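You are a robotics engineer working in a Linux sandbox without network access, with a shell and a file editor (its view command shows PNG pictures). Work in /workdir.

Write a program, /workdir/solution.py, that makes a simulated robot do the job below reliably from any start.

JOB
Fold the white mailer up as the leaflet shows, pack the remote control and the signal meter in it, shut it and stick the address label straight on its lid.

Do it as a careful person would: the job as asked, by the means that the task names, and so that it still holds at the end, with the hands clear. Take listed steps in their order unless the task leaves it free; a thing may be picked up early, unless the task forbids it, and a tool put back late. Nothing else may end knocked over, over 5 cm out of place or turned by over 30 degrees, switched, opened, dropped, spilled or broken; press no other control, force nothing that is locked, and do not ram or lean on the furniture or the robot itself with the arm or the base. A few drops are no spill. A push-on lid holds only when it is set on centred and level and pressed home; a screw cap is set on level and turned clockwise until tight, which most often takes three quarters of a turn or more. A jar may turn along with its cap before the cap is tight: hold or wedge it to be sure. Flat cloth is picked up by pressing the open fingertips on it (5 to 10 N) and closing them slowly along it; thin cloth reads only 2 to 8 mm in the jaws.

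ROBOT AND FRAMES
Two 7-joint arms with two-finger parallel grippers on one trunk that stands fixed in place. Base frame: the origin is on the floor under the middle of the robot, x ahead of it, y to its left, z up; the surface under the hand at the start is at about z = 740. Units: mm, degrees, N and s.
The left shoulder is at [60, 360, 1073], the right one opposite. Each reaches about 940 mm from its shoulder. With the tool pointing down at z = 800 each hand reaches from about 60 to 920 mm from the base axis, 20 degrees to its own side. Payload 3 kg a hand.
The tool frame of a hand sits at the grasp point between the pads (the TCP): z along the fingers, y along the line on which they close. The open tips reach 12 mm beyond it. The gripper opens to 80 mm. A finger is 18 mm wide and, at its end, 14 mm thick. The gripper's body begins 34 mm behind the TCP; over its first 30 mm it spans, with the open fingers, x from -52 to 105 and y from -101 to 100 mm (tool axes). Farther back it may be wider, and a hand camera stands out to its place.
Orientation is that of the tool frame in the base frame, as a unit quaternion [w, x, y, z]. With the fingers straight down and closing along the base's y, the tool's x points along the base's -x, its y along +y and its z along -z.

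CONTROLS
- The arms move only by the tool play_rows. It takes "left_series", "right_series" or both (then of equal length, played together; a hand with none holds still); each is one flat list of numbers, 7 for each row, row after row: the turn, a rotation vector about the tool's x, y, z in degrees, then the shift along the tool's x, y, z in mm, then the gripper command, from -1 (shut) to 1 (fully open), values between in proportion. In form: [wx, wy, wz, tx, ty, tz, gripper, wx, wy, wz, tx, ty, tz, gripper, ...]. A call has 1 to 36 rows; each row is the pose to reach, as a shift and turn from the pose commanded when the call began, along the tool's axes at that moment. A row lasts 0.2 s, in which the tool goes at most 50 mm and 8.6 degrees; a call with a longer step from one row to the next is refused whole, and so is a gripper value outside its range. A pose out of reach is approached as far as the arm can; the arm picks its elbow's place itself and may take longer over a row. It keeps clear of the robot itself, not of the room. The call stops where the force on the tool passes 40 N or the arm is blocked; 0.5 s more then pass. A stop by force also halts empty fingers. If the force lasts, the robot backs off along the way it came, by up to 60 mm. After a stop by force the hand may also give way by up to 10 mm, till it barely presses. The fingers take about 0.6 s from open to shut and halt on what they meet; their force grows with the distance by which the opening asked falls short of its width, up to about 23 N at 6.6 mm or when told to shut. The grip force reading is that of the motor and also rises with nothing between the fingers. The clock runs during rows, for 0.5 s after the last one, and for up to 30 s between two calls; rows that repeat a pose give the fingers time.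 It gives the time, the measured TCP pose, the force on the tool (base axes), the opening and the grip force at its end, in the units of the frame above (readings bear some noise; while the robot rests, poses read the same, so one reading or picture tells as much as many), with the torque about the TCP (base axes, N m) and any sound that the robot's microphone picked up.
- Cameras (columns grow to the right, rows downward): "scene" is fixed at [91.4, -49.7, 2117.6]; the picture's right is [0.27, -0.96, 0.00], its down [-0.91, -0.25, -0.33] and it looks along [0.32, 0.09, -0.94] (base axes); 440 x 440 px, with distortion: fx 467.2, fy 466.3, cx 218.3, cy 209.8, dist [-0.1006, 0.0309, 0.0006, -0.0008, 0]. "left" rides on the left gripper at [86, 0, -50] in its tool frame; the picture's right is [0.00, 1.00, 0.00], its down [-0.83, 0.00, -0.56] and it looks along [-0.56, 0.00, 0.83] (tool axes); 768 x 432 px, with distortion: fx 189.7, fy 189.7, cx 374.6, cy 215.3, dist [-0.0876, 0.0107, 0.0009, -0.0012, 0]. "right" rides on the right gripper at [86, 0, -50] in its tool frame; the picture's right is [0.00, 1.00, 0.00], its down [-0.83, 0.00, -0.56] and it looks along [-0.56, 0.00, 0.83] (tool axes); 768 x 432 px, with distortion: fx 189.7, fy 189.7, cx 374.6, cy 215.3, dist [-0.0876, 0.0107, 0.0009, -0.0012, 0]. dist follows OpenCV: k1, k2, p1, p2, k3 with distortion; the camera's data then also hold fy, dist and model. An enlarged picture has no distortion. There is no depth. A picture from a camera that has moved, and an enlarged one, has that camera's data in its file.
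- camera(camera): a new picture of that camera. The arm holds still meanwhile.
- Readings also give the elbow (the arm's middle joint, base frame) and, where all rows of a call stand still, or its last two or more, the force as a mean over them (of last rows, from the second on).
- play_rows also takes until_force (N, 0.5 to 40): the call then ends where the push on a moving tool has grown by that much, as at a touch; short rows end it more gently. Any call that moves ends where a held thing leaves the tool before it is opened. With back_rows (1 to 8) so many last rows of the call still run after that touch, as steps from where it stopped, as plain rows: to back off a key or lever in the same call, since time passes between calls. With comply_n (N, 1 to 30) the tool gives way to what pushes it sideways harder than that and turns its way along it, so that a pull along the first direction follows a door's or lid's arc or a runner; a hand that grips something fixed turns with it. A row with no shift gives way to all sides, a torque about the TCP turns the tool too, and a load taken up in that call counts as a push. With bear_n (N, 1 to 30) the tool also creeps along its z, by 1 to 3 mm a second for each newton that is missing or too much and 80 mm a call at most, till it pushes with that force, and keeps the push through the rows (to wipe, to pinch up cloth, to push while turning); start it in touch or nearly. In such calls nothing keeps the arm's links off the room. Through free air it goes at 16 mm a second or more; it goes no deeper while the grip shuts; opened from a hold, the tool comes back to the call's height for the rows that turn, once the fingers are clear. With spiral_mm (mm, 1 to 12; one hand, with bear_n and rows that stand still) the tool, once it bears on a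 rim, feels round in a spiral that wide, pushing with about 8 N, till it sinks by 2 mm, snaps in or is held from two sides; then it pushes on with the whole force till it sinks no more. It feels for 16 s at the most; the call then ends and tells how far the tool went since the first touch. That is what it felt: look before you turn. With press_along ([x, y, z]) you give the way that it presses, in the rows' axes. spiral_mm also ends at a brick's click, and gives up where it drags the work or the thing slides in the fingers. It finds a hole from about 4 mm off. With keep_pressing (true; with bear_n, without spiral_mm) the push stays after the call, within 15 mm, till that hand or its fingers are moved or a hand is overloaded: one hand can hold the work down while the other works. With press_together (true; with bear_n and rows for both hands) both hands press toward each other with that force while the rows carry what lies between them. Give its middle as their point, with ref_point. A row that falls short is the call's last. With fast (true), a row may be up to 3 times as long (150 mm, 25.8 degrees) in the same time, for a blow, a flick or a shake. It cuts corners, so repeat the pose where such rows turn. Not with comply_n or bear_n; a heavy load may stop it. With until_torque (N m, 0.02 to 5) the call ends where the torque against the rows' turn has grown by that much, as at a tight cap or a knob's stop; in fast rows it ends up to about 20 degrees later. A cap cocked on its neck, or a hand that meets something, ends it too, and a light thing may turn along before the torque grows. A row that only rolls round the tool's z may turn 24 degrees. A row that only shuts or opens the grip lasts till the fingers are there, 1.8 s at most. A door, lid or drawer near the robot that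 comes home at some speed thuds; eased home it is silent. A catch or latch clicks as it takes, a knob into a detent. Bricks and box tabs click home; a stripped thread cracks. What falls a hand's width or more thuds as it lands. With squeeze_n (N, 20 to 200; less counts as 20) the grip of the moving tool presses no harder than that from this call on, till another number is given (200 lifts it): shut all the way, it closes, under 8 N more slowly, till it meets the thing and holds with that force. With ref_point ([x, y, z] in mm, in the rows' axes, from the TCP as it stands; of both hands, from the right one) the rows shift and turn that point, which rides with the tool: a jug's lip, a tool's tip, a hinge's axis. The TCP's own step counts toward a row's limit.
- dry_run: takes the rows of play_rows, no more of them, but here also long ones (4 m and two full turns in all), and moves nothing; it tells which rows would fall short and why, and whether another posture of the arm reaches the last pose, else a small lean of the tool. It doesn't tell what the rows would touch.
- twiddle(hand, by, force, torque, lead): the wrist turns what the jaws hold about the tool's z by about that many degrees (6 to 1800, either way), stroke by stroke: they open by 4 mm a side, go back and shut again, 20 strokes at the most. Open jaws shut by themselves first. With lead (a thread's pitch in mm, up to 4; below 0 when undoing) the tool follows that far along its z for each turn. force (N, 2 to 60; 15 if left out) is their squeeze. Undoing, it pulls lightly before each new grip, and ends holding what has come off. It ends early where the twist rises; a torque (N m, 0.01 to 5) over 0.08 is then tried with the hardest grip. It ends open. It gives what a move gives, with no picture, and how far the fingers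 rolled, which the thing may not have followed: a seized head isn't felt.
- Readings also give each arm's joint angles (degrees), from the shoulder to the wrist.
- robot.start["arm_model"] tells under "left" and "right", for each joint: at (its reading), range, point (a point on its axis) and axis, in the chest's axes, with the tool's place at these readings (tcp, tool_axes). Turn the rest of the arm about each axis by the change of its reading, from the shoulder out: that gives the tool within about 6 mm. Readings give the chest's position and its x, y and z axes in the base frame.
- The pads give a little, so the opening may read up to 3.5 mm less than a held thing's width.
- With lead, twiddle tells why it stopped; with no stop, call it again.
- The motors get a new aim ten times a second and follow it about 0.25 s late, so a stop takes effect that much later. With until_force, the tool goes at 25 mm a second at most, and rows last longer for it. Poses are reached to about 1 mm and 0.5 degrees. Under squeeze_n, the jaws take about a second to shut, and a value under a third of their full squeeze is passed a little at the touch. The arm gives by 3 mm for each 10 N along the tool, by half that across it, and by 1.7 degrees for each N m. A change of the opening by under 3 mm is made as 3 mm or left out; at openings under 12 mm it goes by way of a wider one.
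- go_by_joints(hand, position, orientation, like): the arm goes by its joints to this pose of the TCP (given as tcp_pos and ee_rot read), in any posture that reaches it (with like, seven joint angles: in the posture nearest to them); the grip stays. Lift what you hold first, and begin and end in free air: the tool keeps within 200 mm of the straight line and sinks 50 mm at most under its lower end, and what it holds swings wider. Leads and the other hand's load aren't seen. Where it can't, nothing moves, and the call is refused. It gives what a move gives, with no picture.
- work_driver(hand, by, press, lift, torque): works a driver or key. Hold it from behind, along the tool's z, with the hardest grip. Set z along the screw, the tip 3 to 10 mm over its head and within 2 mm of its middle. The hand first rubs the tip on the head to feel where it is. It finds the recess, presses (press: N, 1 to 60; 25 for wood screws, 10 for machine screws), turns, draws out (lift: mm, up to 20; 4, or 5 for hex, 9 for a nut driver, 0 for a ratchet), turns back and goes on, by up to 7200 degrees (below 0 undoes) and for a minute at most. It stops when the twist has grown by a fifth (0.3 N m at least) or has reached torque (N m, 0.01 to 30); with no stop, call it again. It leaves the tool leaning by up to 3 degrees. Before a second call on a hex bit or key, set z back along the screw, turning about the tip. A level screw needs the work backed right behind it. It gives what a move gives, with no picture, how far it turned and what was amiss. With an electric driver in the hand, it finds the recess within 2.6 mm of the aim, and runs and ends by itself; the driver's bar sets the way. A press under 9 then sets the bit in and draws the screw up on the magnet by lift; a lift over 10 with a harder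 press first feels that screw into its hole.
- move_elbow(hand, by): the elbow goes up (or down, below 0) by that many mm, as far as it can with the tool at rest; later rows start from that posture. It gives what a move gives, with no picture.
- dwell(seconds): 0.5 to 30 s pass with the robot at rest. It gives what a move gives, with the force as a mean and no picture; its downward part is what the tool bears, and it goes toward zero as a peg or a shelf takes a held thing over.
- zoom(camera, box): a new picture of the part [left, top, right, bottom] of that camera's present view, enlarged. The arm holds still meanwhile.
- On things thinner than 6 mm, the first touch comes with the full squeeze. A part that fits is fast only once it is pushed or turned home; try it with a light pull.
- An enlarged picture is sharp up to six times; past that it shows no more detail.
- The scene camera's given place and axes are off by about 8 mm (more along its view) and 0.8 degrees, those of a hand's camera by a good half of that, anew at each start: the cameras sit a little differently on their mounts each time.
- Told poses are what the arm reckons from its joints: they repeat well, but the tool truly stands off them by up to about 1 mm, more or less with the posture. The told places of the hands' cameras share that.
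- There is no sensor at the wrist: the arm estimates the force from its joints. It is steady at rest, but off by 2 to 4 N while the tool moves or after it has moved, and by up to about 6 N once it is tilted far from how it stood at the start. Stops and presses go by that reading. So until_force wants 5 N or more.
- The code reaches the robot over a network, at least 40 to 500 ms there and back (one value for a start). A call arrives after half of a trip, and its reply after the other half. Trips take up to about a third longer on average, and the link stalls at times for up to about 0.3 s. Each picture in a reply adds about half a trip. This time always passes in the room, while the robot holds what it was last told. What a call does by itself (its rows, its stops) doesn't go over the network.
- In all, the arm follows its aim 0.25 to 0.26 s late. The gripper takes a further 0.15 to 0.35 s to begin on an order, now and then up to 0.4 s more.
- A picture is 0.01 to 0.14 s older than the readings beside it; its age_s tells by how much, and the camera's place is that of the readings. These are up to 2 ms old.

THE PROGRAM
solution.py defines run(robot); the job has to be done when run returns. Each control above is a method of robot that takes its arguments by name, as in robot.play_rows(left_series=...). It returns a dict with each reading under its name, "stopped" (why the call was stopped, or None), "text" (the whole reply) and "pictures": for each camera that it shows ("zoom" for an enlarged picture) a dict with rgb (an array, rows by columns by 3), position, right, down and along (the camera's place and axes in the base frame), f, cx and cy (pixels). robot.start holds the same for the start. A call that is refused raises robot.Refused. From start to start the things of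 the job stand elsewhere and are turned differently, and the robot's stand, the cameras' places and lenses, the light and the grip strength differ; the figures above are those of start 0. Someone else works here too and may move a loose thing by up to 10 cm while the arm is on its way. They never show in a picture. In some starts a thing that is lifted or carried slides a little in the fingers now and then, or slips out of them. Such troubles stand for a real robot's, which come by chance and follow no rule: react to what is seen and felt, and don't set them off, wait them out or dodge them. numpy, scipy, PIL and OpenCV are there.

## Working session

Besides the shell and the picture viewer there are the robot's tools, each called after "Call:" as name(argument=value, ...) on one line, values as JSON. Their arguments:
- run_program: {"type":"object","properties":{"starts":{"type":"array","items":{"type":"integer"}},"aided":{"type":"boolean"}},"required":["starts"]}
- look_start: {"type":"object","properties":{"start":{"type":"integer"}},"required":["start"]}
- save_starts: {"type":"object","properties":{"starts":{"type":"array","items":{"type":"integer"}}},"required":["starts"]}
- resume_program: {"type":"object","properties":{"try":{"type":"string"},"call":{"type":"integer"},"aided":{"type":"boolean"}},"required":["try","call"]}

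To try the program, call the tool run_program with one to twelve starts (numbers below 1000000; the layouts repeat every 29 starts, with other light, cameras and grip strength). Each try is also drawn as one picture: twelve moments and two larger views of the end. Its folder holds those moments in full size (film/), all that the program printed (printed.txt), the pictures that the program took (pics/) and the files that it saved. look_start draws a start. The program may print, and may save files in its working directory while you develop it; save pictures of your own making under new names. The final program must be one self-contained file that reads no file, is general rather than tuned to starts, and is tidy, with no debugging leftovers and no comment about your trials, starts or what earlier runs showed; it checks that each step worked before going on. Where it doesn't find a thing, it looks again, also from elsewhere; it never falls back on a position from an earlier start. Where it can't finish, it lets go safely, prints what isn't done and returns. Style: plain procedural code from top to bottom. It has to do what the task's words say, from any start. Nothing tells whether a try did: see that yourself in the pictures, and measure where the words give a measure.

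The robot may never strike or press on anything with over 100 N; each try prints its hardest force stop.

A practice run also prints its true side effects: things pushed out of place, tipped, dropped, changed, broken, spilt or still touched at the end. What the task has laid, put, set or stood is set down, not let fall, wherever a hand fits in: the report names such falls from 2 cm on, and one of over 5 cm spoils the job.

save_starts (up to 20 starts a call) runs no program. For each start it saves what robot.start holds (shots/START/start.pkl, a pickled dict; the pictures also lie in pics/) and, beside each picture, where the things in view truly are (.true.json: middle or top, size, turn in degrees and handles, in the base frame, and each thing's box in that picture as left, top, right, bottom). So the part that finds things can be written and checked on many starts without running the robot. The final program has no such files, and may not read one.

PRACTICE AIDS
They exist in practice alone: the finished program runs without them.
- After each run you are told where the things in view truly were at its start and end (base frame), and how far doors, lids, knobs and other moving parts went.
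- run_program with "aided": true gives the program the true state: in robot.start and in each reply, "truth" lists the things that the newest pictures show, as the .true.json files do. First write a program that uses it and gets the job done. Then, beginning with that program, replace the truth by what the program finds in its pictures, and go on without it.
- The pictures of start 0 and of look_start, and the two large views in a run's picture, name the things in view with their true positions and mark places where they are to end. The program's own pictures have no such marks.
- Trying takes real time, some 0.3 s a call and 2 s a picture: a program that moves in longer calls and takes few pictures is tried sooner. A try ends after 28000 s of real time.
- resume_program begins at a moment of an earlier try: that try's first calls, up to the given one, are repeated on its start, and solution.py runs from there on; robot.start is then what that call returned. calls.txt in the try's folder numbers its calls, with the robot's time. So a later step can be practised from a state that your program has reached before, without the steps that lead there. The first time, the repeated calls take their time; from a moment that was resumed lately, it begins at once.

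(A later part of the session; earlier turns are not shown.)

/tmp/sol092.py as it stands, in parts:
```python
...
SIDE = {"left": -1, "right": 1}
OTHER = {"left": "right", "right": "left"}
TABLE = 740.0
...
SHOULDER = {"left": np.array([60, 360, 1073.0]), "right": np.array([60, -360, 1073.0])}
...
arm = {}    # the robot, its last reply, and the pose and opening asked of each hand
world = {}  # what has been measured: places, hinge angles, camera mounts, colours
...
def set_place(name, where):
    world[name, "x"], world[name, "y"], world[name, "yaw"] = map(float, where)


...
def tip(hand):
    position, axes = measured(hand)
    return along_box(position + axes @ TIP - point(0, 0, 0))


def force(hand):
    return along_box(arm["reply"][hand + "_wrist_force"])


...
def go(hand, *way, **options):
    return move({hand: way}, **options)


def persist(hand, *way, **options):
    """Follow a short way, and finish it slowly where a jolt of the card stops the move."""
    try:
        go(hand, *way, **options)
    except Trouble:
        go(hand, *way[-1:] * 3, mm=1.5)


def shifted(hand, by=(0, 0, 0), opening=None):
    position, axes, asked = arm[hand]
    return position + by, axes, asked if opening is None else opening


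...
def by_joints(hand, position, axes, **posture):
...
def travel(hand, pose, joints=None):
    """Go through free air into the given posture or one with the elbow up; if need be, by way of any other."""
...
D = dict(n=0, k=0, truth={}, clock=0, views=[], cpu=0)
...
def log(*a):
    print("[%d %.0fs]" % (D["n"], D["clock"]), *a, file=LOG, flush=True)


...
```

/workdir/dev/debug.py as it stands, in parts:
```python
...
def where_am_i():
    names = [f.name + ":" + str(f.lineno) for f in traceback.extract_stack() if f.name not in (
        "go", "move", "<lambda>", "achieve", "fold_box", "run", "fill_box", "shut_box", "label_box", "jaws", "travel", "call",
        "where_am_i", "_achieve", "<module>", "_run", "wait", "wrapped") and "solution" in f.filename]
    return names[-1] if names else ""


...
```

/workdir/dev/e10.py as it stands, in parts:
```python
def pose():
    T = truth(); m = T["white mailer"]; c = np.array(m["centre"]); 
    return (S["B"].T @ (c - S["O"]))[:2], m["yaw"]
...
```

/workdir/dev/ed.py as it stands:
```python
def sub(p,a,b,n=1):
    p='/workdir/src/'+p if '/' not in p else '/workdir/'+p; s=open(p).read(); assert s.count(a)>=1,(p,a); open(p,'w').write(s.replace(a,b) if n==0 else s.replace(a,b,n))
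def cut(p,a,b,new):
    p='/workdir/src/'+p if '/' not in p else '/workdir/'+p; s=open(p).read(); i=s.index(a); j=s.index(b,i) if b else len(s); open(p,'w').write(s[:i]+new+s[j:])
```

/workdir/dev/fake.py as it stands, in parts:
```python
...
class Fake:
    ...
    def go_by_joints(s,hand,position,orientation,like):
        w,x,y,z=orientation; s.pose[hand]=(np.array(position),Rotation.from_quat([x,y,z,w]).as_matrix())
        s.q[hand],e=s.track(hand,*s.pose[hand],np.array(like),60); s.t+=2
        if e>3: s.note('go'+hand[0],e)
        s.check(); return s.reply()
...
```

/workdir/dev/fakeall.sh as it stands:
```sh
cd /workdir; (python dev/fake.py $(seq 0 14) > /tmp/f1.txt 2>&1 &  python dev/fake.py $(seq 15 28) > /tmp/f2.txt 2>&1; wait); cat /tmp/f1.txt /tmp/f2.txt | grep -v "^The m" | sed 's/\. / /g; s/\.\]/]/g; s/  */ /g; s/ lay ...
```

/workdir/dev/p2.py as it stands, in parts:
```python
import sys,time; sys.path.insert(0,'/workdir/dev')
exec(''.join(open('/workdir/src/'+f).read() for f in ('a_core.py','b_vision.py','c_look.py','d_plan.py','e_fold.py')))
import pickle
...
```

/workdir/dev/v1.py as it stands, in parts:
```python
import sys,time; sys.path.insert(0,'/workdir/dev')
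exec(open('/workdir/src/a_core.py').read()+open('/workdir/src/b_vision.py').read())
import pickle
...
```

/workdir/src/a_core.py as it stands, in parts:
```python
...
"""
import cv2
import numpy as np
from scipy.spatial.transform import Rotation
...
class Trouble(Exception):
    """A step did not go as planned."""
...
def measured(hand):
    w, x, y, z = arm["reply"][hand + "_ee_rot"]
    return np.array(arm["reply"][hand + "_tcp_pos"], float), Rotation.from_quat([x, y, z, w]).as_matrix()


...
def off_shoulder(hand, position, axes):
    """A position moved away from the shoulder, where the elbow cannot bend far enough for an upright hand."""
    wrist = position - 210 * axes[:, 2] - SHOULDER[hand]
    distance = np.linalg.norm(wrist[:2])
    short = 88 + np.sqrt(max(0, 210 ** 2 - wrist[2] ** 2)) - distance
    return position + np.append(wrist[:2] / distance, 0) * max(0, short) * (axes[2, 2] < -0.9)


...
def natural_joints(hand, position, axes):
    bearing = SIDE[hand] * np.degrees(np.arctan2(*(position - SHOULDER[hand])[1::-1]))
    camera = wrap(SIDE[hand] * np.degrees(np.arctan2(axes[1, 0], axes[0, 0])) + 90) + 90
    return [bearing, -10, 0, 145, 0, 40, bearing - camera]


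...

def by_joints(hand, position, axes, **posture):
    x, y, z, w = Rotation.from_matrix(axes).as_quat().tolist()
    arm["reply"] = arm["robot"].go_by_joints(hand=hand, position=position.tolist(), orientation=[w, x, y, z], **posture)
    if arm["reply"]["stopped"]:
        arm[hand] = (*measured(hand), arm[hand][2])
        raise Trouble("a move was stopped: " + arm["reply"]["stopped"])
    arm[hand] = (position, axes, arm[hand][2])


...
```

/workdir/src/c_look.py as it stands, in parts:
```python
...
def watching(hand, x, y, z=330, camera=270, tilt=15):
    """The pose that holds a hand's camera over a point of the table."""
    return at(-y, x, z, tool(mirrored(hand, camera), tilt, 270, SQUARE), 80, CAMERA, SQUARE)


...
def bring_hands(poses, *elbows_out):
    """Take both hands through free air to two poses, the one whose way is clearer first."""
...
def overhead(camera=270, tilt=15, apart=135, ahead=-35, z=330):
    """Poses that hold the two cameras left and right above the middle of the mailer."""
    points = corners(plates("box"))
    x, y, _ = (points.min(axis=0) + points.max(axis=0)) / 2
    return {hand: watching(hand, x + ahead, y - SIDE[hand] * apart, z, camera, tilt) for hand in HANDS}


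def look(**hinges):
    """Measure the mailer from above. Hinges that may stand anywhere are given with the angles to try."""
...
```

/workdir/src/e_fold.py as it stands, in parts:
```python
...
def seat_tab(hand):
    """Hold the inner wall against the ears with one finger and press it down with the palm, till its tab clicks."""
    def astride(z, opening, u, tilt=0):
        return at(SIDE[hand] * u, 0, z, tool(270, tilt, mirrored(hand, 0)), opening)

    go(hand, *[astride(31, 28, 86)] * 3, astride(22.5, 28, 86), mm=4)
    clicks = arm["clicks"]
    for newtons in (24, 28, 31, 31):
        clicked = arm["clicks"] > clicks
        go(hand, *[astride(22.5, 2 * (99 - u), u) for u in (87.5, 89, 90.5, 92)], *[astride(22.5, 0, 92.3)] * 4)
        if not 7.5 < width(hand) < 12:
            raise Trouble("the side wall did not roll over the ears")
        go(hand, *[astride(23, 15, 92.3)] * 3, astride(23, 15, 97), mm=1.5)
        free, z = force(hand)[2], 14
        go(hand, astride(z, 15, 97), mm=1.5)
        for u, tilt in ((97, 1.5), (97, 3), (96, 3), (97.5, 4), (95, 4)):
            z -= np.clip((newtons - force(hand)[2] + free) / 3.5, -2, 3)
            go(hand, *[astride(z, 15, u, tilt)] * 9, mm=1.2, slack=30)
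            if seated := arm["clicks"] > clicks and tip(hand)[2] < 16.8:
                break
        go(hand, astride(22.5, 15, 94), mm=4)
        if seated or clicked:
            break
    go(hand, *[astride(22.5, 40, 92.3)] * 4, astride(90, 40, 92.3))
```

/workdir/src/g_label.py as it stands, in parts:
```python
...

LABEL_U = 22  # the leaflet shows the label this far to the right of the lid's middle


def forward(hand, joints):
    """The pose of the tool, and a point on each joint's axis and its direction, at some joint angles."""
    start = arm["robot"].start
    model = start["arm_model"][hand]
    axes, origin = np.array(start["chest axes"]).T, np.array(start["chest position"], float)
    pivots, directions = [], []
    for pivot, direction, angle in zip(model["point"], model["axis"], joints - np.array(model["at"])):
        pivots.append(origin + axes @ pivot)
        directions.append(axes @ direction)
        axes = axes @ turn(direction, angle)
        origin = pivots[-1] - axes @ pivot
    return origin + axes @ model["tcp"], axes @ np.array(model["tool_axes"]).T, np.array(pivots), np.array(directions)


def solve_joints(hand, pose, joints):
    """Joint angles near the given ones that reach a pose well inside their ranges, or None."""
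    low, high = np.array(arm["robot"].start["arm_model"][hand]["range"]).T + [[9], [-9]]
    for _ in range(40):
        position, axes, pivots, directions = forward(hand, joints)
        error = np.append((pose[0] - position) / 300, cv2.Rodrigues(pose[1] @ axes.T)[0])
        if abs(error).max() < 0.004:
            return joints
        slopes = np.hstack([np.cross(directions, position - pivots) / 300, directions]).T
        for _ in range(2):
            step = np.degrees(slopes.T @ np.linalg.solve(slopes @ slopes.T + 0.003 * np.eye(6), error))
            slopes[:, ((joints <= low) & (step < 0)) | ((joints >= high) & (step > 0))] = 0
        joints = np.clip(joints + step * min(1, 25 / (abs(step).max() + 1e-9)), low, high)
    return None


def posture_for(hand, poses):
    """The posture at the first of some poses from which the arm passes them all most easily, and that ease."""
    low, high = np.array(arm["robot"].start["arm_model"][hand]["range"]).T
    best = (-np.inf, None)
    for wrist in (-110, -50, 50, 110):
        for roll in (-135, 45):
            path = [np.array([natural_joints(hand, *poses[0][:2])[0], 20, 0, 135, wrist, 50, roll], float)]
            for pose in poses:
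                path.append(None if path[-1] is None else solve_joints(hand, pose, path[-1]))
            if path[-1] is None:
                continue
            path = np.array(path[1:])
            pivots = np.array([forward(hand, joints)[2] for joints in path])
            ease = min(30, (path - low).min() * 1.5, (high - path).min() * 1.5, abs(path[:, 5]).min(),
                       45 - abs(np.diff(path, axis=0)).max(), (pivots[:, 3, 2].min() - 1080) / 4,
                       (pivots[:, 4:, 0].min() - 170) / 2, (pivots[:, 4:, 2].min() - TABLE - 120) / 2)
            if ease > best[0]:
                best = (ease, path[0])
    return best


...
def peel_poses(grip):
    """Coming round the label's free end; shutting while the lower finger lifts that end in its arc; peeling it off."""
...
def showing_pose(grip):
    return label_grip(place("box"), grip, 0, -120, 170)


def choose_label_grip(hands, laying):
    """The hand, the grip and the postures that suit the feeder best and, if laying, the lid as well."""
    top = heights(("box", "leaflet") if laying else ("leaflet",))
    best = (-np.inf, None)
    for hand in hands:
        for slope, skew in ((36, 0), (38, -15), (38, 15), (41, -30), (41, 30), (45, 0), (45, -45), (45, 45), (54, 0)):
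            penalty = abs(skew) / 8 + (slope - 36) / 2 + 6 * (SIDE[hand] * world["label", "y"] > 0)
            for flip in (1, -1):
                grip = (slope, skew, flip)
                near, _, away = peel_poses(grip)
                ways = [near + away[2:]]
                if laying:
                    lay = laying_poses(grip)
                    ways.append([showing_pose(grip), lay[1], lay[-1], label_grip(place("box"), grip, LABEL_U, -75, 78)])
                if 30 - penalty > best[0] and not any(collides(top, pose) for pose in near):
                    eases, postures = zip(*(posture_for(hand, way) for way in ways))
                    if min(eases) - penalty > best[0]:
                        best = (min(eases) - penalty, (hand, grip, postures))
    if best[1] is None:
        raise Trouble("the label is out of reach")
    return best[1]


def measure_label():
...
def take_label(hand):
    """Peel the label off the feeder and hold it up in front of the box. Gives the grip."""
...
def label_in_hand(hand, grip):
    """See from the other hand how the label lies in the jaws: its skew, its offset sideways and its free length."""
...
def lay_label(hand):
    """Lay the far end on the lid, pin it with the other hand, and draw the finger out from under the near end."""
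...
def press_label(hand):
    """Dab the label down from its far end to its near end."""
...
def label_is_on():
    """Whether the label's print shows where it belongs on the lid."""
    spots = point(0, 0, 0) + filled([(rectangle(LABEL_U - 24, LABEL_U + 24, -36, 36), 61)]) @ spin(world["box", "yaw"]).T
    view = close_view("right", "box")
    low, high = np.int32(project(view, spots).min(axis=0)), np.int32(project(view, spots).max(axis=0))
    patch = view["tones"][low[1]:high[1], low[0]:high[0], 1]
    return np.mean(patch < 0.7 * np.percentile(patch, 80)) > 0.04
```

```bash
cd /workdir; cat > /tmp/x.py <<'EOF'

def experiment():
    def dry(hand, poses):
        start, start_axes, _ = arm[hand]
        s=[float(n) for p,a,o in poses for n in (*Rotation.from_matrix(start_axes.T @ a).as_rotvec(degrees=True), *((p - start) @ start_axes), 0.4)]
        r=arm["robot"]._r.dry_run(**{hand+"_series":s})
        return r["text"][:260].replace("\n"," ")
    for hand in ("left","right"):
        other=OTHER[hand]
        travel(other, watching(other, 420, SIDE[hand] * 470, 400))
        grips={"left":[(54,0,-1),(38,-15,-1),(54,-25,-1),(41,-30,-1),(45,-45,-1)],"right":[(41,30,-1),(54,25,-1),(54,45,1),(45,45,1),(45,45,-1),(54,-45,1)]}[hand]
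        for grip in grips:
            near, shut, away = peel_poses(grip)
            e,q=posture_for(hand,near+away[2:])
            try:
                by_joints(hand,near[0][0],near[0][1],**({} if q is None else dict(like=[float(a) for a in q])))
                log("OK",hand,grip,round(max(e,-99)),arm["reply"][hand+"_elbow"],dry(hand,near[1:]+shut[-1:]+away))
                travel(hand, watching(hand, 440, -SIDE[hand] * 200))
            except arm["robot"].Refused:
                log("NO",hand,grip,round(max(e,-99)),dry(hand,near[:1]))
EOF
python mk.py resume=092_start23:13 call=537 exp=/tmp/x.py joints=1
```

```text
092_start23 call 537
```

Call:
resume_program(try="092_start23", call=537, aided=true)

```text
start 23: the program ran to its end; ended at 1137 s after 32 calls; force stops 0; side effects: none; picture: runs/094_start23/film.png
truly, at the start (base frame, mm): white mailer middle [449.0, 100.0, 741.0], turned 42.0 degrees; remote control middle [455.0, 452.0, 748.0], turned 10.0 degrees; white mailer inside top [447.0, 103.0, 743.0], turned 42.0 degrees; signal meter middle [573.0, 334.0, 748.0], turned 104.0 degrees; address label middle [389.0, -262.0, 815.0], turned -61.0 degrees; leaflet middle [813.0, -13.0, 873.0], turned -94.0 degrees; white mailer right lid wing middle [421.0, 291.0, 741.0], turned to 0.0 degrees (shut 90.0, open 0.0); white mailer right back ear middle [482.0, 236.0, 741.0], turned to 0.0 degrees (shut 90.0, open 0.0); white mailer right inner wall middle [591.0, 227.0, 741.0], turned to -0.0 degrees (shut 90.0, open 0.0); white mailer right wall top middle [567.0, 206.0, 741.0], turned to -0.0 degrees (shut 90.0, open 0.0); white mailer right outer wall middle [543.0, 184.0, 741.0], turned to -0.0 degrees (shut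 90.0, open 0.0); white mailer lid middle [342.0, 220.0, 741.0], turned to -0.0 degrees (shut 90.0, open 0.0); white mailer tuck flap middle [292.0, 276.0, 741.0], turned to -0.0 degrees (shut 90.0, open 0.0); white mailer back wall middle [395.0, 161.0, 741.0], turned to -0.0 degrees (shut 90.0, open 0.0); white mailer front wall middle [503.0, 40.0, 741.0], turned to 0.0 degrees (shut 90.0, open 0.0); label feeder middle [425.0, -242.0, 777.0], turned -61.0 degrees
truly, at the end (base frame, mm): white mailer inside top [471.0, 214.0, 743.0], turned -180.0 degrees; address label middle [389.0, -262.0, 815.0], turned -61.0 degrees; label feeder middle [425.0, -242.0, 777.0], turned -61.0 degrees; white mailer front wall middle [471.0, 270.0, 771.0], turned to 89.3 degrees (shut 90.0, open 0.0); white mailer tuck flap middle [471.0, 267.0, 770.0], turned to 88.1 degrees (shut 90.0, open 0.0); white mailer lid middle [471.0, 218.0, 798.0], turned to 91.5 degrees (shut 90.0, open 0.0); white mailer left wall top middle [564.0, 218.0, 800.0], turned to 92.1 degrees (shut 90.0, open 0.0); white mailer right wall top middle [378.0, 218.0, 801.0], turned to 88.6 degrees (shut 90.0, open 0.0); leaflet middle [813.0, -13.0, 873.0], turned -94.0 degrees; white mailer left inner wall middle [560.0, 218.0, 772.0], turned to 87.2 degrees (shut 90.0, open 0.0); white mailer left outer wall middle [567.0, 218.0, 771.0], turned to 89.5 degrees (shut 90.0, open 0.0); white mailer right lid wing middle [387.0, 216.0, 777.0], turned to 89.9 degrees (shut 90.0, open 0.0); white mailer right inner wall middle [382.0, 218.0, 772.0], turned to 90.7 degrees (shut 90.0, open 0.0); white mailer right outer wall middle [375.0, 218.0, 771.0], turned to 89.5 degrees (shut 90.0, open 0.0); white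 mailer back wall middle [471.0, 167.0, 771.0], turned to 91.2 degrees (shut 90.0, open 0.0)
truly, parts that move: white mailer right lid wing turns from 90 (shut) to 0 (open) degrees: 0 at the start, 0 to 89.9 on the way, 89.9 at the end; white mailer right back ear turns from 90 (shut) to 0 (open) degrees: 0 at the start, 0 to 89.5 on the way, 89.5 at the end; white mailer right inner wall turns from 90 (shut) to 0 (open) degrees: -0 at the start, -0 to 90.7 on the way, 90.7 at the end; white mailer right wall top turns from 90 (shut) to 0 (open) degrees: -0 at the start, -0 to 88.6 on the way, 88.6 at the end; white mailer right outer wall turns from 90 (shut) to 0 (open) degrees: -0 at the start, -0 to 89.5 on the way, 89.5 at the end; white mailer lid turns from 90 (shut) to 0 (open) degrees: -0 at the start, -0 to 91.5 on the way, 91.5 at the end; white mailer tuck flap turns from 90 (shut) to 0 (open) degrees: -0 at the start, -0 to 88.1 on the way, 88.1 at the end; white mailer back wall turns from 90 (shut) to 0 (open) degrees: -0 at the start, -0 to 91.2 on the way, 91.2 at the end
step 0 calls 558 t 1136.8
```

```bash
cd /workdir; dev/L 094_start23 . END 330 | grep -v REFUSED
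```

```text
[538] go_b by_joints:243 | r [-11 689.3 317.8] F[-0.6 -1.7 2.3] w80.1 q[-21 -9 8 127 -2 77 -13] front=89 back=91 lid=92 tuck=88 lo=90 lt=92 li=87 rw=90 rbe=90 ro=90 rt=89 ri=91 box@[1 1.3 1]-0 label@[85.9 480.8 75]119
[539] NO left (54, 0, -1) 19 left hand would fall short: row 1 (row 1: the arm would meet the robot's body; short by 130.0 mm and 26.0 degrees; no clear posture reaches the last pose from here; it does with the tool turned by [-11.0, -6.0, -9.0] degrees about the base axes)
[540] NO left (38, -15, -1) 9 left hand would fall short: row 1 (row 1: the arm would meet the robot's body; short by 153.0 mm and 29.0 degrees; no clear posture reaches the last pose from here; it does with the tool turned by [-5.0, -26.0, -13.0] degrees about the base axes)
[541] go_b by_joints:243 | l [102.2 489.7 172.5] F[2.4 -0.9 -0.3] w80.1 q[68 31 2 103 -65 42 -130] 
[541] OK left (54, -25, -1) 15 [145.8, 142.9, 1302.0] every row is in reach
[542] go_b by_joints:243 | l [-34.4 19.8 248.5] F[0.7 0.4 -0.5] w80.1 q[24 1 -6 126 5 67 16] 
[543] NO left (41, -30, -1) 10 left hand would fall short: row 1 (row 1: the arm would meet the robot's body; short by 86.0 mm and 20.0 degrees; no clear posture reaches the last pose from here; it does with the tool turned by [-10.0, -27.0, -9.0] degrees about the base axes)
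[544] go_b by_joints:243 | l [117.2 497.5 177.2] F[3.9 -2.8 -1.5] w80.1 q[100 34 -34 109 -91 25 -102] 
[544] OK left (45, -45, -1) 5 [65.1, 122.1, 1297.0] every row is in reach
[545] go_b by_joints:243 | l [-34.5 19.5 248.1] F[0.2 0.6 -0.7] w80.1 q[24 1 -7 126 5 67 16] 
[546] go_b by_joints:243 | l [-16.8 -250.8 318.4] F[0.6 -0.1 0.1] w80.1 q[-20 -9 7 127 -2 77 -12] 
[547] go_b by_joints:243 | r [124.6 501.2 177.8] F[-3.9 -0.5 1] w80.1 q[75 -47 -109 156 -153 -22 -15] 
[547] OK right (41, 30, -1) 10 [72.1, -621.0, 1268.2] every row is in reach
[548] go_b by_joints:243 | r [-32.2 419.4 247.6] F[-0.2 -1.2 1.4] w80.1 q[47 1 -29 126 6 67 15] 
[549] go_b by_joints:243 | r [102.4 488.8 172.8] F[-2.8 1.7 0.3] w80.1 q[84 -34 -102 152 -151 -22 4] 
[549] OK right (54, 25, -1) 9 [119.1, -557.1, 1327.1] every row is in reach
[550] go_b by_joints:243 | r [-32.7 419.7 247.7] F[-0.3 -0.9 1.2] w80.1 q[27 1 -9 126 5 67 15] 
[551] go_b by_joints:243 | r [101.6 489 172.3] F[-3.2 -0.2 2.2] w80.1 q[-6 -12 -4 164 64 63 -14] 
[551] OK right (54, 45, 1) 6 [74.1, -367.1, 1399.0] every row is in reach
[552] go_b by_joints:243 | r [-32.2 419.2 247.9] F[-0.2 0.3 0.5] w80.1 q[5 1 13 126 5 67 15] 
[553] go_b by_joints:243 | r [117.3 497.6 176.7] F[-1.4 -0.4 2.1] w80.1 q[-31 -14 16 167 70 71 -27] 
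[553] OK right (45, 45, 1) -99 [70.2, -339.0, 1399.0] every row is in reach
[554] go_b by_joints:243 | r [-32.7 419 247.8] F[0.4 -0.6 0.5] w80.1 q[10 1 8 126 5 67 16] 
[555] go_b by_joints:243 | r [117.2 497.6 177] F[-2.1 0.2 1.6] w80.1 q[45 -32 -65 171 46 44 -191] 
[555] OK right (45, 45, -1) -99 [14.9, -511.8, 1357.9] every row is in reach
[556] go_b by_joints:243 | r [-33 419.4 247.9] F[-0.5 -0.9 0.2] w80.1 q[29 1 -11 126 5 67 15] 
[557] go_b by_joints:243 | r [102.4 489.8 172.6] F[-1.7 -2.6 0] w80.1 q[-45 -50 110 156 150 -16 -5] 
[557] OK right (54, -45, 1) 6 [-69.0, -119.0, 1252.9] every row is in reach
[558] go_b by_joints:243 | r [-32.8 420 247.8] F[1.4 -2.3 -0.4] w80.1 q[11 1 7 126 5 67 15] 
[558] END cpu 0.98966103
```

```bash
cd /workdir; cat > /tmp/e.py <<'EOF'
exec(open('/workdir/dev/ed.py').read())
sub('g_label.py','''                       (pivots[:, 4:, 0].min() - 170) / 2, (pivots[:, 4:, 2].min() - TABLE - 120) / 2)
''','''                       (pivots[:, 4:, 0].min() - 170) / 2, (pivots[:, 4:, 2].min() - TABLE - 120) / 2,
                       (np.linalg.norm(pivots - SHOULDER[OTHER[hand]], axis=-1).min() - 250) / 2)
''')
sub('g_label.py','''        for slope, skew in ((36, 0), (38, -15), (38, 15), (41, -30), (41, 30), (45, 0), (45, -45), (45, 45), (54, 0)):
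''','''        for slope, skew in LABEL_GRIPS:
''')
sub('g_label.py','''the lid's middle
''','''the lid's middle
LABEL_GRIPS = ((36, 0), (38, -15), (38, 15), (41, -30), (41, 30), (45, 0), (45, -45), (45, 45),
               (54, 0), (54, -25), (54, 25), (54, -45), (54, 45))
''')
EOF
python /tmp/e.py; cat > /tmp/x.py <<'EOF'

def experiment():
    hand=world["front hand"]; other=OTHER[hand]
    measure_label()
    _, grip, (taking, showing) = choose_label_grip([hand], True)
    near, shut, away = peel_poses(grip)
    travel(other, watching(other, 420, SIDE[hand] * 470, 400))
    travel(hand, near[0], taking)
    go(hand, *near[:2], mm=20)
    go(hand, near[2], mm=6)
    persist(hand, *shut[:10])
    persist(hand, *shut[10:], *shut[-1:] * 4)
    for p in away[:3]: persist(hand, p, mm=4)
    go(hand, away[3], shifted(hand, away[3][0] - away[2][0] + (0, 0, 50)), mm=15)
    travel(hand, showing_pose(grip), showing)
    label_in_hand(hand, grip)
    log(D["truth"]["label feeder"]["centre"])
EOF
python mk.py resume=092_start25:13 call=479 exp=/tmp/x.py joints=0
```

```text
092_start25 call 479
```

Call:
resume_program(try="092_start25", call=479, aided=true)

```text
start 25: the program ran to its end; ended at 999 s after 19 calls; force stops 1, the hardest at 49 N; side effects: post label is still touched; picture: runs/095_start25/film.png
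truly, at the start (base frame, mm): white mailer middle [383.0, 166.0, 741.0], turned -126.0 degrees; remote control middle [384.0, 361.0, 748.0], turned -180.0 degrees; white mailer inside top [386.0, 164.0, 743.0], turned -126.0 degrees; signal meter middle [460.0, 480.0, 748.0], turned -10.0 degrees; address label middle [614.0, -254.0, 815.0], turned -119.0 degrees; leaflet middle [797.0, 72.0, 873.0], turned -86.0 degrees; white mailer tuck flap middle [575.0, 28.0, 741.0], turned to -0.0 degrees (shut 90.0, open 0.0); white mailer lid middle [513.0, 73.0, 741.0], turned to -0.0 degrees (shut 90.0, open 0.0); white mailer left lid wing middle [575.0, 158.0, 741.0], turned to 0.0 degrees (shut 90.0, open 0.0); white mailer right lid wing middle [451.0, -13.0, 741.0], turned to 0.0 degrees (shut 90.0, open 0.0); label feeder middle [650.0, -274.0, 777.0], turned -119.0 degrees; white mailer left inner wall middle [494.0, 321.0, 741.0], turned to -0.0 degrees (shut 90.0, open 0.0); white mailer left front ear middle [386.0, 306.0, 741.0], turned to -0.0 degrees (shut 90.0, open 0.0); white mailer left wall top middle [476.0, 295.0, 741.0], turned to -0.0 degrees (shut 90.0, open 0.0); white mailer back wall middle [449.0, 119.0, 741.0], turned to -0.0 degrees (shut 90.0, open 0.0); white mailer left outer wall middle [456.0, 268.0, 741.0], turned to -0.0 degrees (shut 90.0, open 0.0)
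truly, at the end (base frame, mm): white mailer middle [447.0, 22.0, 741.0], turned 0.0 degrees; remote control middle [446.0, 25.0, 751.0], turned -180.0 degrees; white mailer inside top [447.0, 26.0, 743.0], turned 0.0 degrees; signal meter middle [445.0, 26.0, 767.0], turned 0.0 degrees; address label middle [447.0, -81.0, 889.0], turned 0.0 degrees; white mailer front wall middle [447.0, -30.0, 771.0], turned to 89.3 degrees (shut 90.0, open 0.0); white mailer tuck flap middle [447.0, -27.0, 770.0], turned to 88.0 degrees (shut 90.0, open 0.0); white mailer lid middle [447.0, 22.0, 798.0], turned to 91.5 degrees (shut 90.0, open 0.0); white mailer right wall top middle [539.0, 22.0, 801.0], turned to 85.9 degrees (shut 90.0, open 0.0); white mailer left wall top middle [354.0, 22.0, 801.0], turned to 90.0 degrees (shut 90.0, open 0.0); white mailer right front ear middle [539.0, -7.0, 770.0], turned to 89.4 degrees (shut 90.0, open 0.0); white mailer left front ear middle [354.0, -7.0, 770.0], turned to 89.4 degrees (shut 90.0, open 0.0); white mailer right lid wing middle [531.0, 23.0, 777.0], turned to 89.6 degrees (shut 90.0, open 0.0); white mailer left lid wing middle [362.0, 23.0, 777.0], turned to 89.9 degrees (shut 90.0, open 0.0); white mailer right inner wall middle [535.0, 22.0, 772.0], turned to 93.4 degrees (shut 90.0, open 0.0); white mailer left inner wall middle [358.0, 22.0, 772.0], turned to 89.3 degrees (shut 90.0, open 0.0)
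truly, parts that move: white mailer tuck flap turns from 90 (shut) to 0 (open) degrees: -0 at the start, -0 to 112.5 on the way, 88 at the end; white mailer lid turns from 90 (shut) to 0 (open) degrees: -0 at the start, -140 to 91.5 on the way, 91.5 at the end; white mailer left lid wing turns from 90 (shut) to 0 (open) degrees: 0 at the start, 0 to 152.7 on the way, 89.9 at the end; white mailer right lid wing turns from 90 (shut) to 0 (open) degrees: 0 at the start, 0 to 151.9 on the way, 89.6 at the end; white mailer left inner wall turns from 90 (shut) to 0 (open) degrees: -0 at the start, -0 to 111.1 on the way, 89.3 at the end; white mailer left front ear turns from 90 (shut) to 0 (open) degrees: -0 at the start, -36.1 to 143.5 on the way, 89.4 at the end; white mailer left wall top turns from 90 (shut) to 0 (open) degrees: -0 at the start, -0.4 to 93.7 on the way, 90 at the end; white mailer back wall turns from 90 (shut) to 0 (open) degrees: -0 at the start, -0 to 151.1 on the way, 91.2 at the end
step 0 calls 498 t 998.6
```

```bash
cd /workdir; dev/L 095_start25 . END 150 | tail -n +4
```

```text
[484] == choose_label_grip cpu 2.3 ('right', (45, 0, 1))
[485] go_b by_joints:243 | l [41.5 448.2 318] F[0.4 -2.5 0.6] w79.9 q[-20 -9 7 127 -2 77 -13] 
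[486] go_b by_joints:243 | r [135.1 -258.5 177] F[-0.6 -0.7 -1.4] w79.6 q[27 6 -10 139 -90 30 -143] 
[487] experiment:2042 | r [131.7 -256.7 102.6] F[-2.1 0.3 -0.9] w55.8 
[488] experiment:2043 | r [156 -271.2 74.6] F[-1.6 1.7 -0.3] w55.8 
[489] persist:174 | r [146.5 -265.7 81.8] F[-0.9 -0.1 -0.8] w19.8 label@[167.1 -277.4 80]-119
[490] persist:174 | r [146.9 -265.5 85] F[-4 1.2 -1.5] w0.4 label@[170.1 -278.4 86]-119t2
[491] persist:174 | r [141.2 -262.4 89.1] F[-1.4 0.8 -1.9] w0.4 label@[164.1 -275.3 88]-119t11
[492] persist:174 | r [139.6 -261.5 103.1] F[-1.7 0.9 -2.5] w0.4 label@[161.1 -273.3 95]-119t26
[493] persist:174 | r [143.3 -264.1 129] F[-1.8 1.5 -1.3] w0.4 label@[157.1 -272.3 109]-119t49
[494] experiment:2047 | r [134.8 -259 240.5] F[-1.6 0.1 -3] w0.4 label@[149.1 -267.3 221]-119t49
[495] go_b by_joints:243 | r [0.6 -120.2 169.6] F[2.5 -1.9 0.3] w0.4 q[30 0 -5 148 79 41 -43] li=89 label@[0.7 -102.8 148]-0t49
[496] go_b by_joints:243 | l [0 33.4 268.3] F[-0.6 -1.2 -0.4] w79.9 q[37 -6 1 133 0 53 -52] 
[497] label_in_hand:1688 | l [0.2 34.1 268.3] F[-0.5 -1.8 -0.4] w79.9 
[498] == label_in_hand cpu 0.0 (np.float64(0.230675375385481), np.float64(0.1920823024573406), np.float64(68.6640470501936))
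[498] [650.0, -274.0, 777.0]
[498] END cpu 4.475422438
```

```bash
cd /workdir; cat > /tmp/e.py <<'EOF'
exec(open('/workdir/dev/ed.py').read())
sub('e_fold.py','((97, 1.5), (97, 3), (96, 3), (97.5, 4), (95, 4))','((97, 2.5), (97, 4), (95, 4.5), (97.5, 5.5), (95, 5.5), (96, 4))')
sub('e_fold.py','''if seated := arm["clicks"] > clicks and tip(hand)[2] < 16.8:''','''if seated := arm["clicks"] > clicks and tip(hand)[2] < 16.8 and force(hand)[2] > free + 14:''')
EOF
python /tmp/e.py; cat > /tmp/x.py <<'EOF'

def experiment():
    globals()["measure_label"]=lambda:None
    lay_label("left"); look(); log(label_is_on()); press_label("left"); look(); log(label_is_on())
EOF
python mk.py resume=092_start23:13 call=537 exp=/tmp/x.py joints=1
```

```text
092_start23 call 537
```

Call:
resume_program(try="092_start23", call=537, aided=true)

```text
start 23: the program ran to its end; ended at 1091 s after 9 calls; force stops 0; side effects: post label is still touched; picture: runs/096_start23/film.png
truly, at the start (base frame, mm): white mailer middle [449.0, 100.0, 741.0], turned 42.0 degrees; remote control middle [455.0, 452.0, 748.0], turned 10.0 degrees; white mailer inside top [447.0, 103.0, 743.0], turned 42.0 degrees; signal meter middle [573.0, 334.0, 748.0], turned 104.0 degrees; address label middle [389.0, -262.0, 815.0], turned -61.0 degrees; leaflet middle [813.0, -13.0, 873.0], turned -94.0 degrees; white mailer right lid wing middle [421.0, 291.0, 741.0], turned to 0.0 degrees (shut 90.0, open 0.0); white mailer right back ear middle [482.0, 236.0, 741.0], turned to 0.0 degrees (shut 90.0, open 0.0); white mailer right inner wall middle [591.0, 227.0, 741.0], turned to -0.0 degrees (shut 90.0, open 0.0); white mailer right wall top middle [567.0, 206.0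, 741.0], turned to -0.0 degrees (shut 90.0, open 0.0); white mailer right outer wall middle [543.0, 184.0, 741.0], turned to -0.0 degrees (shut 90.0, open 0.0); white mailer lid middle [342.0, 220.0, 741.0], turned to -0.0 degrees (shut 90.0, open 0.0); white mailer tuck flap middle [292.0, 276.0, 741.0], turned to -0.0 degrees (shut 90.0, open 0.0); white mailer back wall middle [395.0, 161.0, 741.0], turned to -0.0 degrees (shut 90.0, open 0.0); white mailer front wall middle [503.0, 40.0, 741.0], turned to 0.0 degrees (shut 90.0, open 0.0); label feeder middle [425.0, -242.0, 777.0], turned -61.0 degrees
truly, at the end (base frame, mm): white mailer middle [471.0, 218.0, 741.0], turned -180.0 degrees; white mailer inside top [471.0, 214.0, 743.0], turned -180.0 degrees; address label middle [384.0, -265.0, 961.0], turned -61.0 degrees; label feeder middle [424.0, -242.0, 777.0], turned -61.0 degrees
truly, parts that move: white mailer right lid wing turns from 90 (shut) to 0 (open) degrees: 0 at the start, 0 to 89.9 on the way, 89.9 at the end; white mailer right back ear turns from 90 (shut) to 0 (open) degrees: 0 at the start, 0 to 89.5 on the way, 89.5 at the end; white mailer right inner wall turns from 90 (shut) to 0 (open) degrees: -0 at the start, -0 to 90.7 on the way, 90.7 at the end; white mailer right wall top turns from 90 (shut) to 0 (open) degrees: -0 at the start, -0 to 88.6 on the way, 88.6 at the end; white mailer right outer wall turns from 90 (shut) to 0 (open) degrees: -0 at the start, -0 to 89.5 on the way, 89.5 at the end; white mailer lid turns from 90 (shut) to 0 (open) degrees: -0 at the start, -0 to 91.5 on the way, 91.5 at the end; white mailer tuck flap turns from 90 (shut) to 0 (open) degrees: -0 at the start, -0 to 88.1 on the way, 88.1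 at the end; white mailer back wall turns from 90 (shut) to 0 (open) degrees: -0 at the start, -0 to 91.2 on the way, 91.2 at the end
^^
  File "solution.py", line 257, in travel
    by_joints(hand, position, axes)
    ~~~~~~~~~^^^^^^^^^^^^^^^^^^^^^^
  File "solution.py", line 243, in by_joints
    arm["reply"] = arm["robot"].go_by_joints(hand=hand, position=position.tolist(), orientation=[w, x, y, z], **posture)
                   ~~~~~~~~~~~~~~~~~~~~~~~~~^^^^^^^^^^^^^^^^^^^^^^^^^^^^^^^^^^^^^^^^^^^^^^^^^^^^^^^^^^^^^^^^^^^^^^^^^^^^
  File "solution.py", line 1872, in call
    r = f(**kw)
           ~~~~~~~~~~~~^^
Refused: it found no way there; nothing moved

step 0 calls 546 t 1090.3
```

```bash
cd /workdir; dev/L 096_start23 . END 170 | grep -v press_label; python mk.py joints=1; bash dev/fakeall.sh 2>&1 | cut -c1-200 | tail -30; grep -o "^[0-9]* \|\(left\|right\) ([^)]*)=[0-9]*" /tmp/fall.txt | tr '\n' ' ' | sed 's/right/r/g; s/left/l/g; s/, /,/g; s/=[0-9]*//g'
```

```text
[537] == choose_label_grip cpu 2.3 ('left', (54, -25, 1))
[538] go_b by_joints:243 | r [-10.7 689.7 317.3] F[-0.7 -1.5 0.6] w80.1 q[-21 -9 7 127 -2 76 -13] front=89 back=91 lid=92 tuck=88 lo=90 lt=92 li=87 rw=90 rbe=90 ro=90 rt=
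[539] go_b by_joints:243 | l [100.9 488.3 172.6] F[2.9 -1 0] w80.1 q[62 31 9 103 -68 44 51] 
[540] take_label:1668 | l [114.1 496.1 99.9] F[2.8 -1 -0.8] w56.1 q[64 39 7 100 -73 43 58] 
[541] take_label:1669 | l [94.1 484.6 67.3] F[3.1 -1.1 -0.2] w56.1 q[64 43 5 99 -76 40 61] 
[542] persist:174 | l [102.3 488.8 86.7] F[1.4 -3.5 -1.6] w0.6 q[64 40 6 100 -75 41 59] label@[79.9 476.8 88]119t8
[543] persist:174 | l [101.6 488.2 129.9] F[2.3 -1.9 -0.5] w0.6 q[63 36 7 102 -72 42 55] label@[90.9 482.8 110]119t56
[544] take_label:1672 | l [101.5 488.9 240.7] F[3.4 -0.8 -1] w0.6 q[60 25 11 104 -63 47 44] label@[90.9 483.8 221]119t57
[545] REFUSED go_by_joints by_joints:243 it found no way there; nothing moved
[546] REFUSED go_by_joints by_joints:243 it found no way there; nothing moved
[546] Traceback (most recent call last):
 File "solution.py", line 255, in travel
 by_joints(hand, position, axes, like=like)
 ~~~~~~~~~^^^^^^^^^^^^^^^^^^^^^^^^^^^^^^^^^
 File "solution.py", line 243, in by_joints
 arm["reply"] = arm["robot"].go_by_joints(hand=hand, position=position.tolist(), orientation=[w, x, y, z], **posture)
 ~~~~~~~~~~~~~~~~~~~~~~~~~^^^^^^^^^^^^^^^^^^^^^^^^^^^^^^^^^^^^^^^^^^^^^^^^^^^^^^^^^^^^^^^^^^^^^^^^^^^^
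 File "solution.py", line 1872, in call
 r = f(**kw)
 ~~~~~~~~~~~~^^
Refused: it found no way there; nothing moved

During handling of the above exception, another exception occurred:

Traceback (most recent call last):
 File "solution.py", line 2017, in run
 experiment()
 ~~~~~~~~~~^^
 File "solution.py", line 2037, in experiment
 File "solution.py", line 1701, in lay_label
 other, grip = OTHER[hand], take_label(hand)
 ~~~~~~~~~~^^^^^^
 File "solution.py", line 1673, in take_label
 travel(hand, showing_pose(grip), showing)
 ~~~~~~^^^^^^^^^^^^^^^^^^^^^^^^^^^^^^^^^^^
 File "solution.py", line 257, in travel
 by_joints(hand, position, axes)
 ~~~~~~~~~^^^^^^^^^^^^^^^^^^^^^^
 File "solution.py", line 243, in by_joints
 arm["reply"] = arm["robot"].go_by_joints(hand=hand, position=position.tolist(), orientation=[w, x, y, z], **posture)
 ~~~~~~~~~~~~~~~~~~~~~~~~~^^^^^^^^^^^^^^^^^^^^^^^^^^^^^^^^^^^^^^^^^^^^^^^^^^^^^^^^^^^^^^^^^^^^^^^^^^^^
 File "solution.py", line 1872, in call
 r = f(**kw)
Refused: it found no way there; nothing moved

[546] END cpu 2.760758025
2 t=993 [470 48] raise_back_wall:reachr=6 ROLLl=[470 48] right (36, 0, -1)=2 [518 24 0] right (36, 0, 1)=2
11 t=1023 [470 184 -100] [470 80 -100] ROLLl=[ 470 80 -100] right (36, 0, -1)=2 [518 168 0] right (45, 0, 1)=2 press_label:arms=6
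0  r (36,0,-1) r (45,0,1) 1  r (36,0,1) 2  r (36,0,-1) r (36,0,1) 3  r (36,0,-1) r (36,0,1) 4  r (38,15,-1) r (38,-15,1) 5  r (38,15,-1) r (38,-15,1) 6  r (36,0,-1) r (36,0,1) 7  r (36,0,-1) r (45,0,1) 8  r (38,15,-1) r (38,-15,1) 9  r (36,0,1) r (45,0,1) 10  r (36,0,-1) r (36,0,1) 11  r (36,0,-1) r (45,0,1) 12  r (38,-15,-1) r (38,-15,1) 13  l (36,0,-1) l (45,0,-1) 14  r (41,-30,1) r (38,-15,1) 15  r (38,-15,1) 16  r (38,15,-1) r (38,-15,1) 17  r (36,0,1) 18  r (38,15,-1) r (38,-15,1) 19  r (36,0,-1) r (45,0,1) 20  r (36,0,-1) r (45,0,1) 21  r (36,0,-1) r (45,0,1) 22  r (45,0,-1) r (45,0,1) 23  r (41,30,-1) 24  r (36,0,1) r (45,0,1) 25  r (36,0,-1) r (45,0,1) 26  r (38,15,1) r (38,-15,1) 27  r (36,0,1) 28  r (36,0,-1) r (36,0,1) 
```

```bash
cd /workdir; cat > /tmp/e.py <<'EOF'
exec(open('/workdir/dev/ed.py').read())
s=open('/workdir/src/g_label.py').read(); i=s.index('def forward('); j=s.index('def solve_joints'); fw=s[i:j]
open('/workdir/src/g_label.py','w').write(s[:i]+s[j:])
cut('a_core.py','def by_joints(hand',None,fw+'''def by_joints(hand, position, axes, like):
    x, y, z, w = Rotation.from_matrix(axes).as_quat().tolist()
    arm["reply"] = arm["robot"].go_by_joints(hand=hand, position=position.tolist(), orientation=[w, x, y, z],
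                                             like=[float(angle) for angle in like])
    if arm["reply"]["stopped"]:
        arm[hand] = (*measured(hand), arm[hand][2])
        raise Trouble("a move was stopped: " + arm["reply"]["stopped"])
    arm[hand] = (position, axes, arm[hand][2])


def travel(hand, pose, joints=None):
    """Go through free air into the given posture or one with the elbow up; if need be, in stages and higher up."""
    position, axes = off_shoulder(hand, *pose[:2]), pose[1]
    like = natural_joints(hand, position, axes) if joints is None else joints
    try:
        by_joints(hand, position, axes, like)
    except arm["robot"].Refused:
        for stage in np.linspace(arm["reply"][hand + "_joint angles"], like, 6)[1:-1]:
            spot, turned = forward(hand, stage)[:2]
            with suppress(arm["robot"].Refused):
                by_joints(hand, np.append(spot[:2], max(spot[2], TABLE + 280)), turned, stage)
        by_joints(hand, position, axes, like)
''')
sub('a_core.py','import cv2\n','from contextlib import suppress\n\nimport cv2\n')
EOF
python /tmp/e.py; sed -i 's/"jaws", "travel", "call"/"jaws", "travel", "by_joints", "call"/' dev/debug.py; python mk.py resume=092_start23:13 call=537 exp=/tmp/x.py joints=1; grep "^23 " /tmp/fall.txt
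```

```text
092_start23 call 537
23 t=1134 Pm [432 65 -25] [438 80] [358 112] [470 136] [502 120 -80] ROLLl=[502 120 -80] right (41, 30, -1)=2 [470 120 0]
```

Call:
resume_program(try="092_start23", call=537, aided=true)

```text
start 23: the program ran to its end; ended at 1192 s after 66 calls; force stops 0; side effects: none; picture: runs/097_start23/film.png
truly, at the start (base frame, mm): white mailer middle [449.0, 100.0, 741.0], turned 42.0 degrees; remote control middle [455.0, 452.0, 748.0], turned 10.0 degrees; white mailer inside top [447.0, 103.0, 743.0], turned 42.0 degrees; signal meter middle [573.0, 334.0, 748.0], turned 104.0 degrees; address label middle [389.0, -262.0, 815.0], turned -61.0 degrees; leaflet middle [813.0, -13.0, 873.0], turned -94.0 degrees; white mailer right lid wing middle [421.0, 291.0, 741.0], turned to 0.0 degrees (shut 90.0, open 0.0); white mailer right back ear middle [482.0, 236.0, 741.0], turned to 0.0 degrees (shut 90.0, open 0.0); white mailer right inner wall middle [591.0, 227.0, 741.0], turned to -0.0 degrees (shut 90.0, open 0.0); white mailer right wall top middle [567.0, 206.0, 741.0], turned to -0.0 degrees (shut 90.0, open 0.0); white mailer right outer wall middle [543.0, 184.0, 741.0], turned to -0.0 degrees (shut 90.0, open 0.0); white mailer lid middle [342.0, 220.0, 741.0], turned to -0.0 degrees (shut 90.0, open 0.0); white mailer tuck flap middle [292.0, 276.0, 741.0], turned to -0.0 degrees (shut 90.0, open 0.0); white mailer back wall middle [395.0, 161.0, 741.0], turned to -0.0 degrees (shut 90.0, open 0.0); white mailer front wall middle [503.0, 40.0, 741.0], turned to 0.0 degrees (shut 90.0, open 0.0); label feeder middle [425.0, -242.0, 777.0], turned -61.0 degrees
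truly, at the end (base frame, mm): address label middle [451.0, 220.0, 800.0], turned -180.0 degrees; white mailer lid middle [472.0, 217.0, 798.0], turned to 91.5 degrees (shut 90.0, open 0.0); white mailer back wall middle [472.0, 167.0, 771.0], turned to 91.1 degrees (shut 90.0, open 0.0); white mailer left wall top middle [564.0, 218.0, 800.0], turned to 92.1 degrees (shut 90.0, open 0.0); white mailer front wall middle [471.0, 270.0, 771.0], turned to 89.3 degrees (shut 90.0, open 0.0); white mailer tuck flap middle [471.0, 267.0, 770.0], turned to 88.1 degrees (shut 90.0, open 0.0); white mailer left lid wing middle [556.0, 217.0, 777.0], turned to 90.0 degrees (shut 90.0, open 0.0); white mailer left inner wall middle [560.0, 218.0, 772.0], turned to 87.2 degrees (shut 90.0, open 0.0); white mailer left outer wall middle [568.0, 218.0, 771.0], turned to 89.5 degrees (shut 90.0, open 0.0); white mailer right wall top middle [379.0, 217.0, 801.0], turned to 88.6 degrees (shut 90.0, open 0.0); white mailer right lid wing middle [387.0, 216.0, 777.0], turned to 89.9 degrees (shut 90.0, open 0.0); white mailer right inner wall middle [383.0, 217.0, 772.0], turned to 90.7 degrees (shut 90.0, open 0.0); white mailer right outer wall middle [376.0, 217.0, 771.0], turned to 89.5 degrees (shut 90.0, open 0.0); leaflet middle [813.0, -13.0, 873.0], turned -94.0 degrees; label feeder middle [424.0, -241.0, 777.0], turned -61.0 degrees
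truly, parts that move: white mailer right lid wing turns from 90 (shut) to 0 (open) degrees: 0 at the start, 0 to 89.9 on the way, 89.9 at the end; white mailer right back ear turns from 90 (shut) to 0 (open) degrees: 0 at the start, 0 to 89.5 on the way, 89.5 at the end; white mailer right inner wall turns from 90 (shut) to 0 (open) degrees: -0 at the start, -0 to 90.7 on the way, 90.7 at the end; white mailer right wall top turns from 90 (shut) to 0 (open) degrees: -0 at the start, -0 to 88.6 on the way, 88.6 at the end; white mailer right outer wall turns from 90 (shut) to 0 (open) degrees: -0 at the start, -0 to 89.5 on the way, 89.5 at the end; white mailer lid turns from 90 (shut) to 0 (open) degrees: -0 at the start, -0 to 91.5 on the way, 91.5 at the end; white mailer tuck flap turns from 90 (shut) to 0 (open) degrees: -0 at the start, -0 to 88.1 on the way, 88.1 at the end; white mailer back wall turns from 90 (shut) to 0 (open) degrees: -0 at the start, -0 to 91.2 on the way, 91.1 at the end
step 0 calls 603 t 1191.6
```

```bash
cd /workdir; dev/L 097_start23 "544" END 170 | grep -v press_label | head -40
```

```text
[544] take_label:1678 | l [101.6 488.6 241.2] F[2.7 -1.5 -1.3] w0.6 q[60 25 11 104 -62 48 44] label@[89.9 482.8 219]119t58
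[545] REFUSED go_by_joints take_label:1679 it found no way there; nothing moved
[546] go_b take_label:1679 | l [-17.8 332.7 269.6] F[2.2 -0.2 -0.1] w0.6 q[29 18 28 107 -42 59 -12] label@[-26.1 318.5 250]105t67
[547] go_b take_label:1679 | l [-64.4 177.2 269.2] F[0.2 -0.3 -0.6] w0.6 q[2 14 39 111 -25 68 -61] label@[-70 161.8 249]65t93
[548] go_b take_label:1679 | l [-61.1 46.6 268.4] F[1.3 0.7 0.4] w0.6 q[-28 11 53 115 -8 75 -109] label@[-62.8 37.7 244]37t104
[549] go_b take_label:1679 | l [-32.9 -50 269.7] F[1.7 0.3 0.2] w0.6 q[-61 8 69 121 7 81 -156] label@[-31.3 -48.5 244]18t88
[550] go_b take_label:1679 | l [-0.1 -120.4 170.3] F[2.8 -0.4 -0.2] w0.6 q[-78 27 69 132 6 69 -196] label@[0.3 -106.7 148]-0t58
[551] go_b label_in_hand:1693 | r [0.6 33 267.6] F[-2.3 -1.3 0.2] w80.1 q[51 26 2 89 -1 65 -37] 
[552] label_in_hand:1694 | r [0.4 33.6 268.1] F[-2.1 -1.3 0] w80.1 q[51 26 2 89 -1 64 -37] 
[553] == label_in_hand cpu 0.0 (np.float64(-25.276297315352398), np.float64(1.4131016410679502), np.float64(67.83419047945527))
[554] lay_label:1711 | r [22.8 82.4 126.7] F[-1.2 0.5 2.9] w20.1 q[6 35 49 121 76 6 -123] 
[555] lay_label:1713 | l [21.1 12.2 190.5] F[1 -1.1 0.8] w0.6 q[-74 24 82 138 16 61 -187] label@[22.1 26.2 168]-0t57
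[556] lay_label:1714 | l [20.9 12.5 120.8] F[2.7 -1.8 2.1] w0.6 q[-60 32 66 139 10 52 -188] label@[21.1 26.2 98]-0t58
[557] lay_label:1715 | l [20.7 -22.2 72.9] F[2.9 -1.1 1.4] w0.6 q[-57 37 57 138 4 49 -190] label@[21 5.2 73]-0t6
[558] lay_label:1716 | r [21.7 25.3 80.4] F[-1.7 0.6 2.5] w20.1 q[15 47 45 110 72 1 -121] 
[559] lay_label:1717 | r [20.9 24 67.8] F[-1.4 0.7 13.7] w20.1 q[14 50 47 109 72 0 -124] 
[560] lay_label:1718 | l [20.9 -19.4 77.1] F[2.9 -1.4 1.1] w11.7 q[-58 36 58 138 5 49 -190] label@[21 3.2 75]-0t23
[561] lay_label:1719 | l [20.7 -72.4 78.1] F[3.4 0.1 0.2] w11.7 q[-62 34 56 137 4 53 -194] label@[21 -0.8 62]-0t4
[562] lay_label:1720 | l [21.2 -119.5 170.2] F[2 0.5 1.6] w11.7 q[-84 26 75 136 6 68 -196] 
[563] lay_label:1721 | r [22.2 25 80.2] F[-1.2 0.6 0.1] w20.1 q[15 47 46 110 71 1 -121] label@[21 -0.8 60]-0t3
[570] == look cpu 0.3 [472.2 219.6 -179.7] share 0.86 box err uv[-1.2 -1.6] yaw 0.3 (age 0) front=94/89 back=90/91 lid=90/92 tuck=90/88 lw=90/90 lfe=90 lbe=90 lo=90/90 lt
[571] True
[602] == look cpu 0.3 [472.4 219.4 -179.6] share 0.85 box err uv[-0.4 -1.4] yaw 0.4 (age 0) front=94/89 back=90/91 lid=90/92 tuck=90/88 lw=90/90 lfe=90 lbe=90 lo=90/90 lt
[603] True
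[603] END cpu 3.38506503
```

```bash
cd /workdir; cat > /tmp/x.py <<'EOF'

def experiment():
    globals()["measure_label"]=lambda:None
    set_place("box",(470,120,0))
    grip=take_label("right"); label_in_hand("right",grip)
    bring_hands(overhead())
EOF
python mk.py resume=092_start23:13 call=537 exp=/tmp/x.py joints=1
```

```text
092_start23 call 537
```

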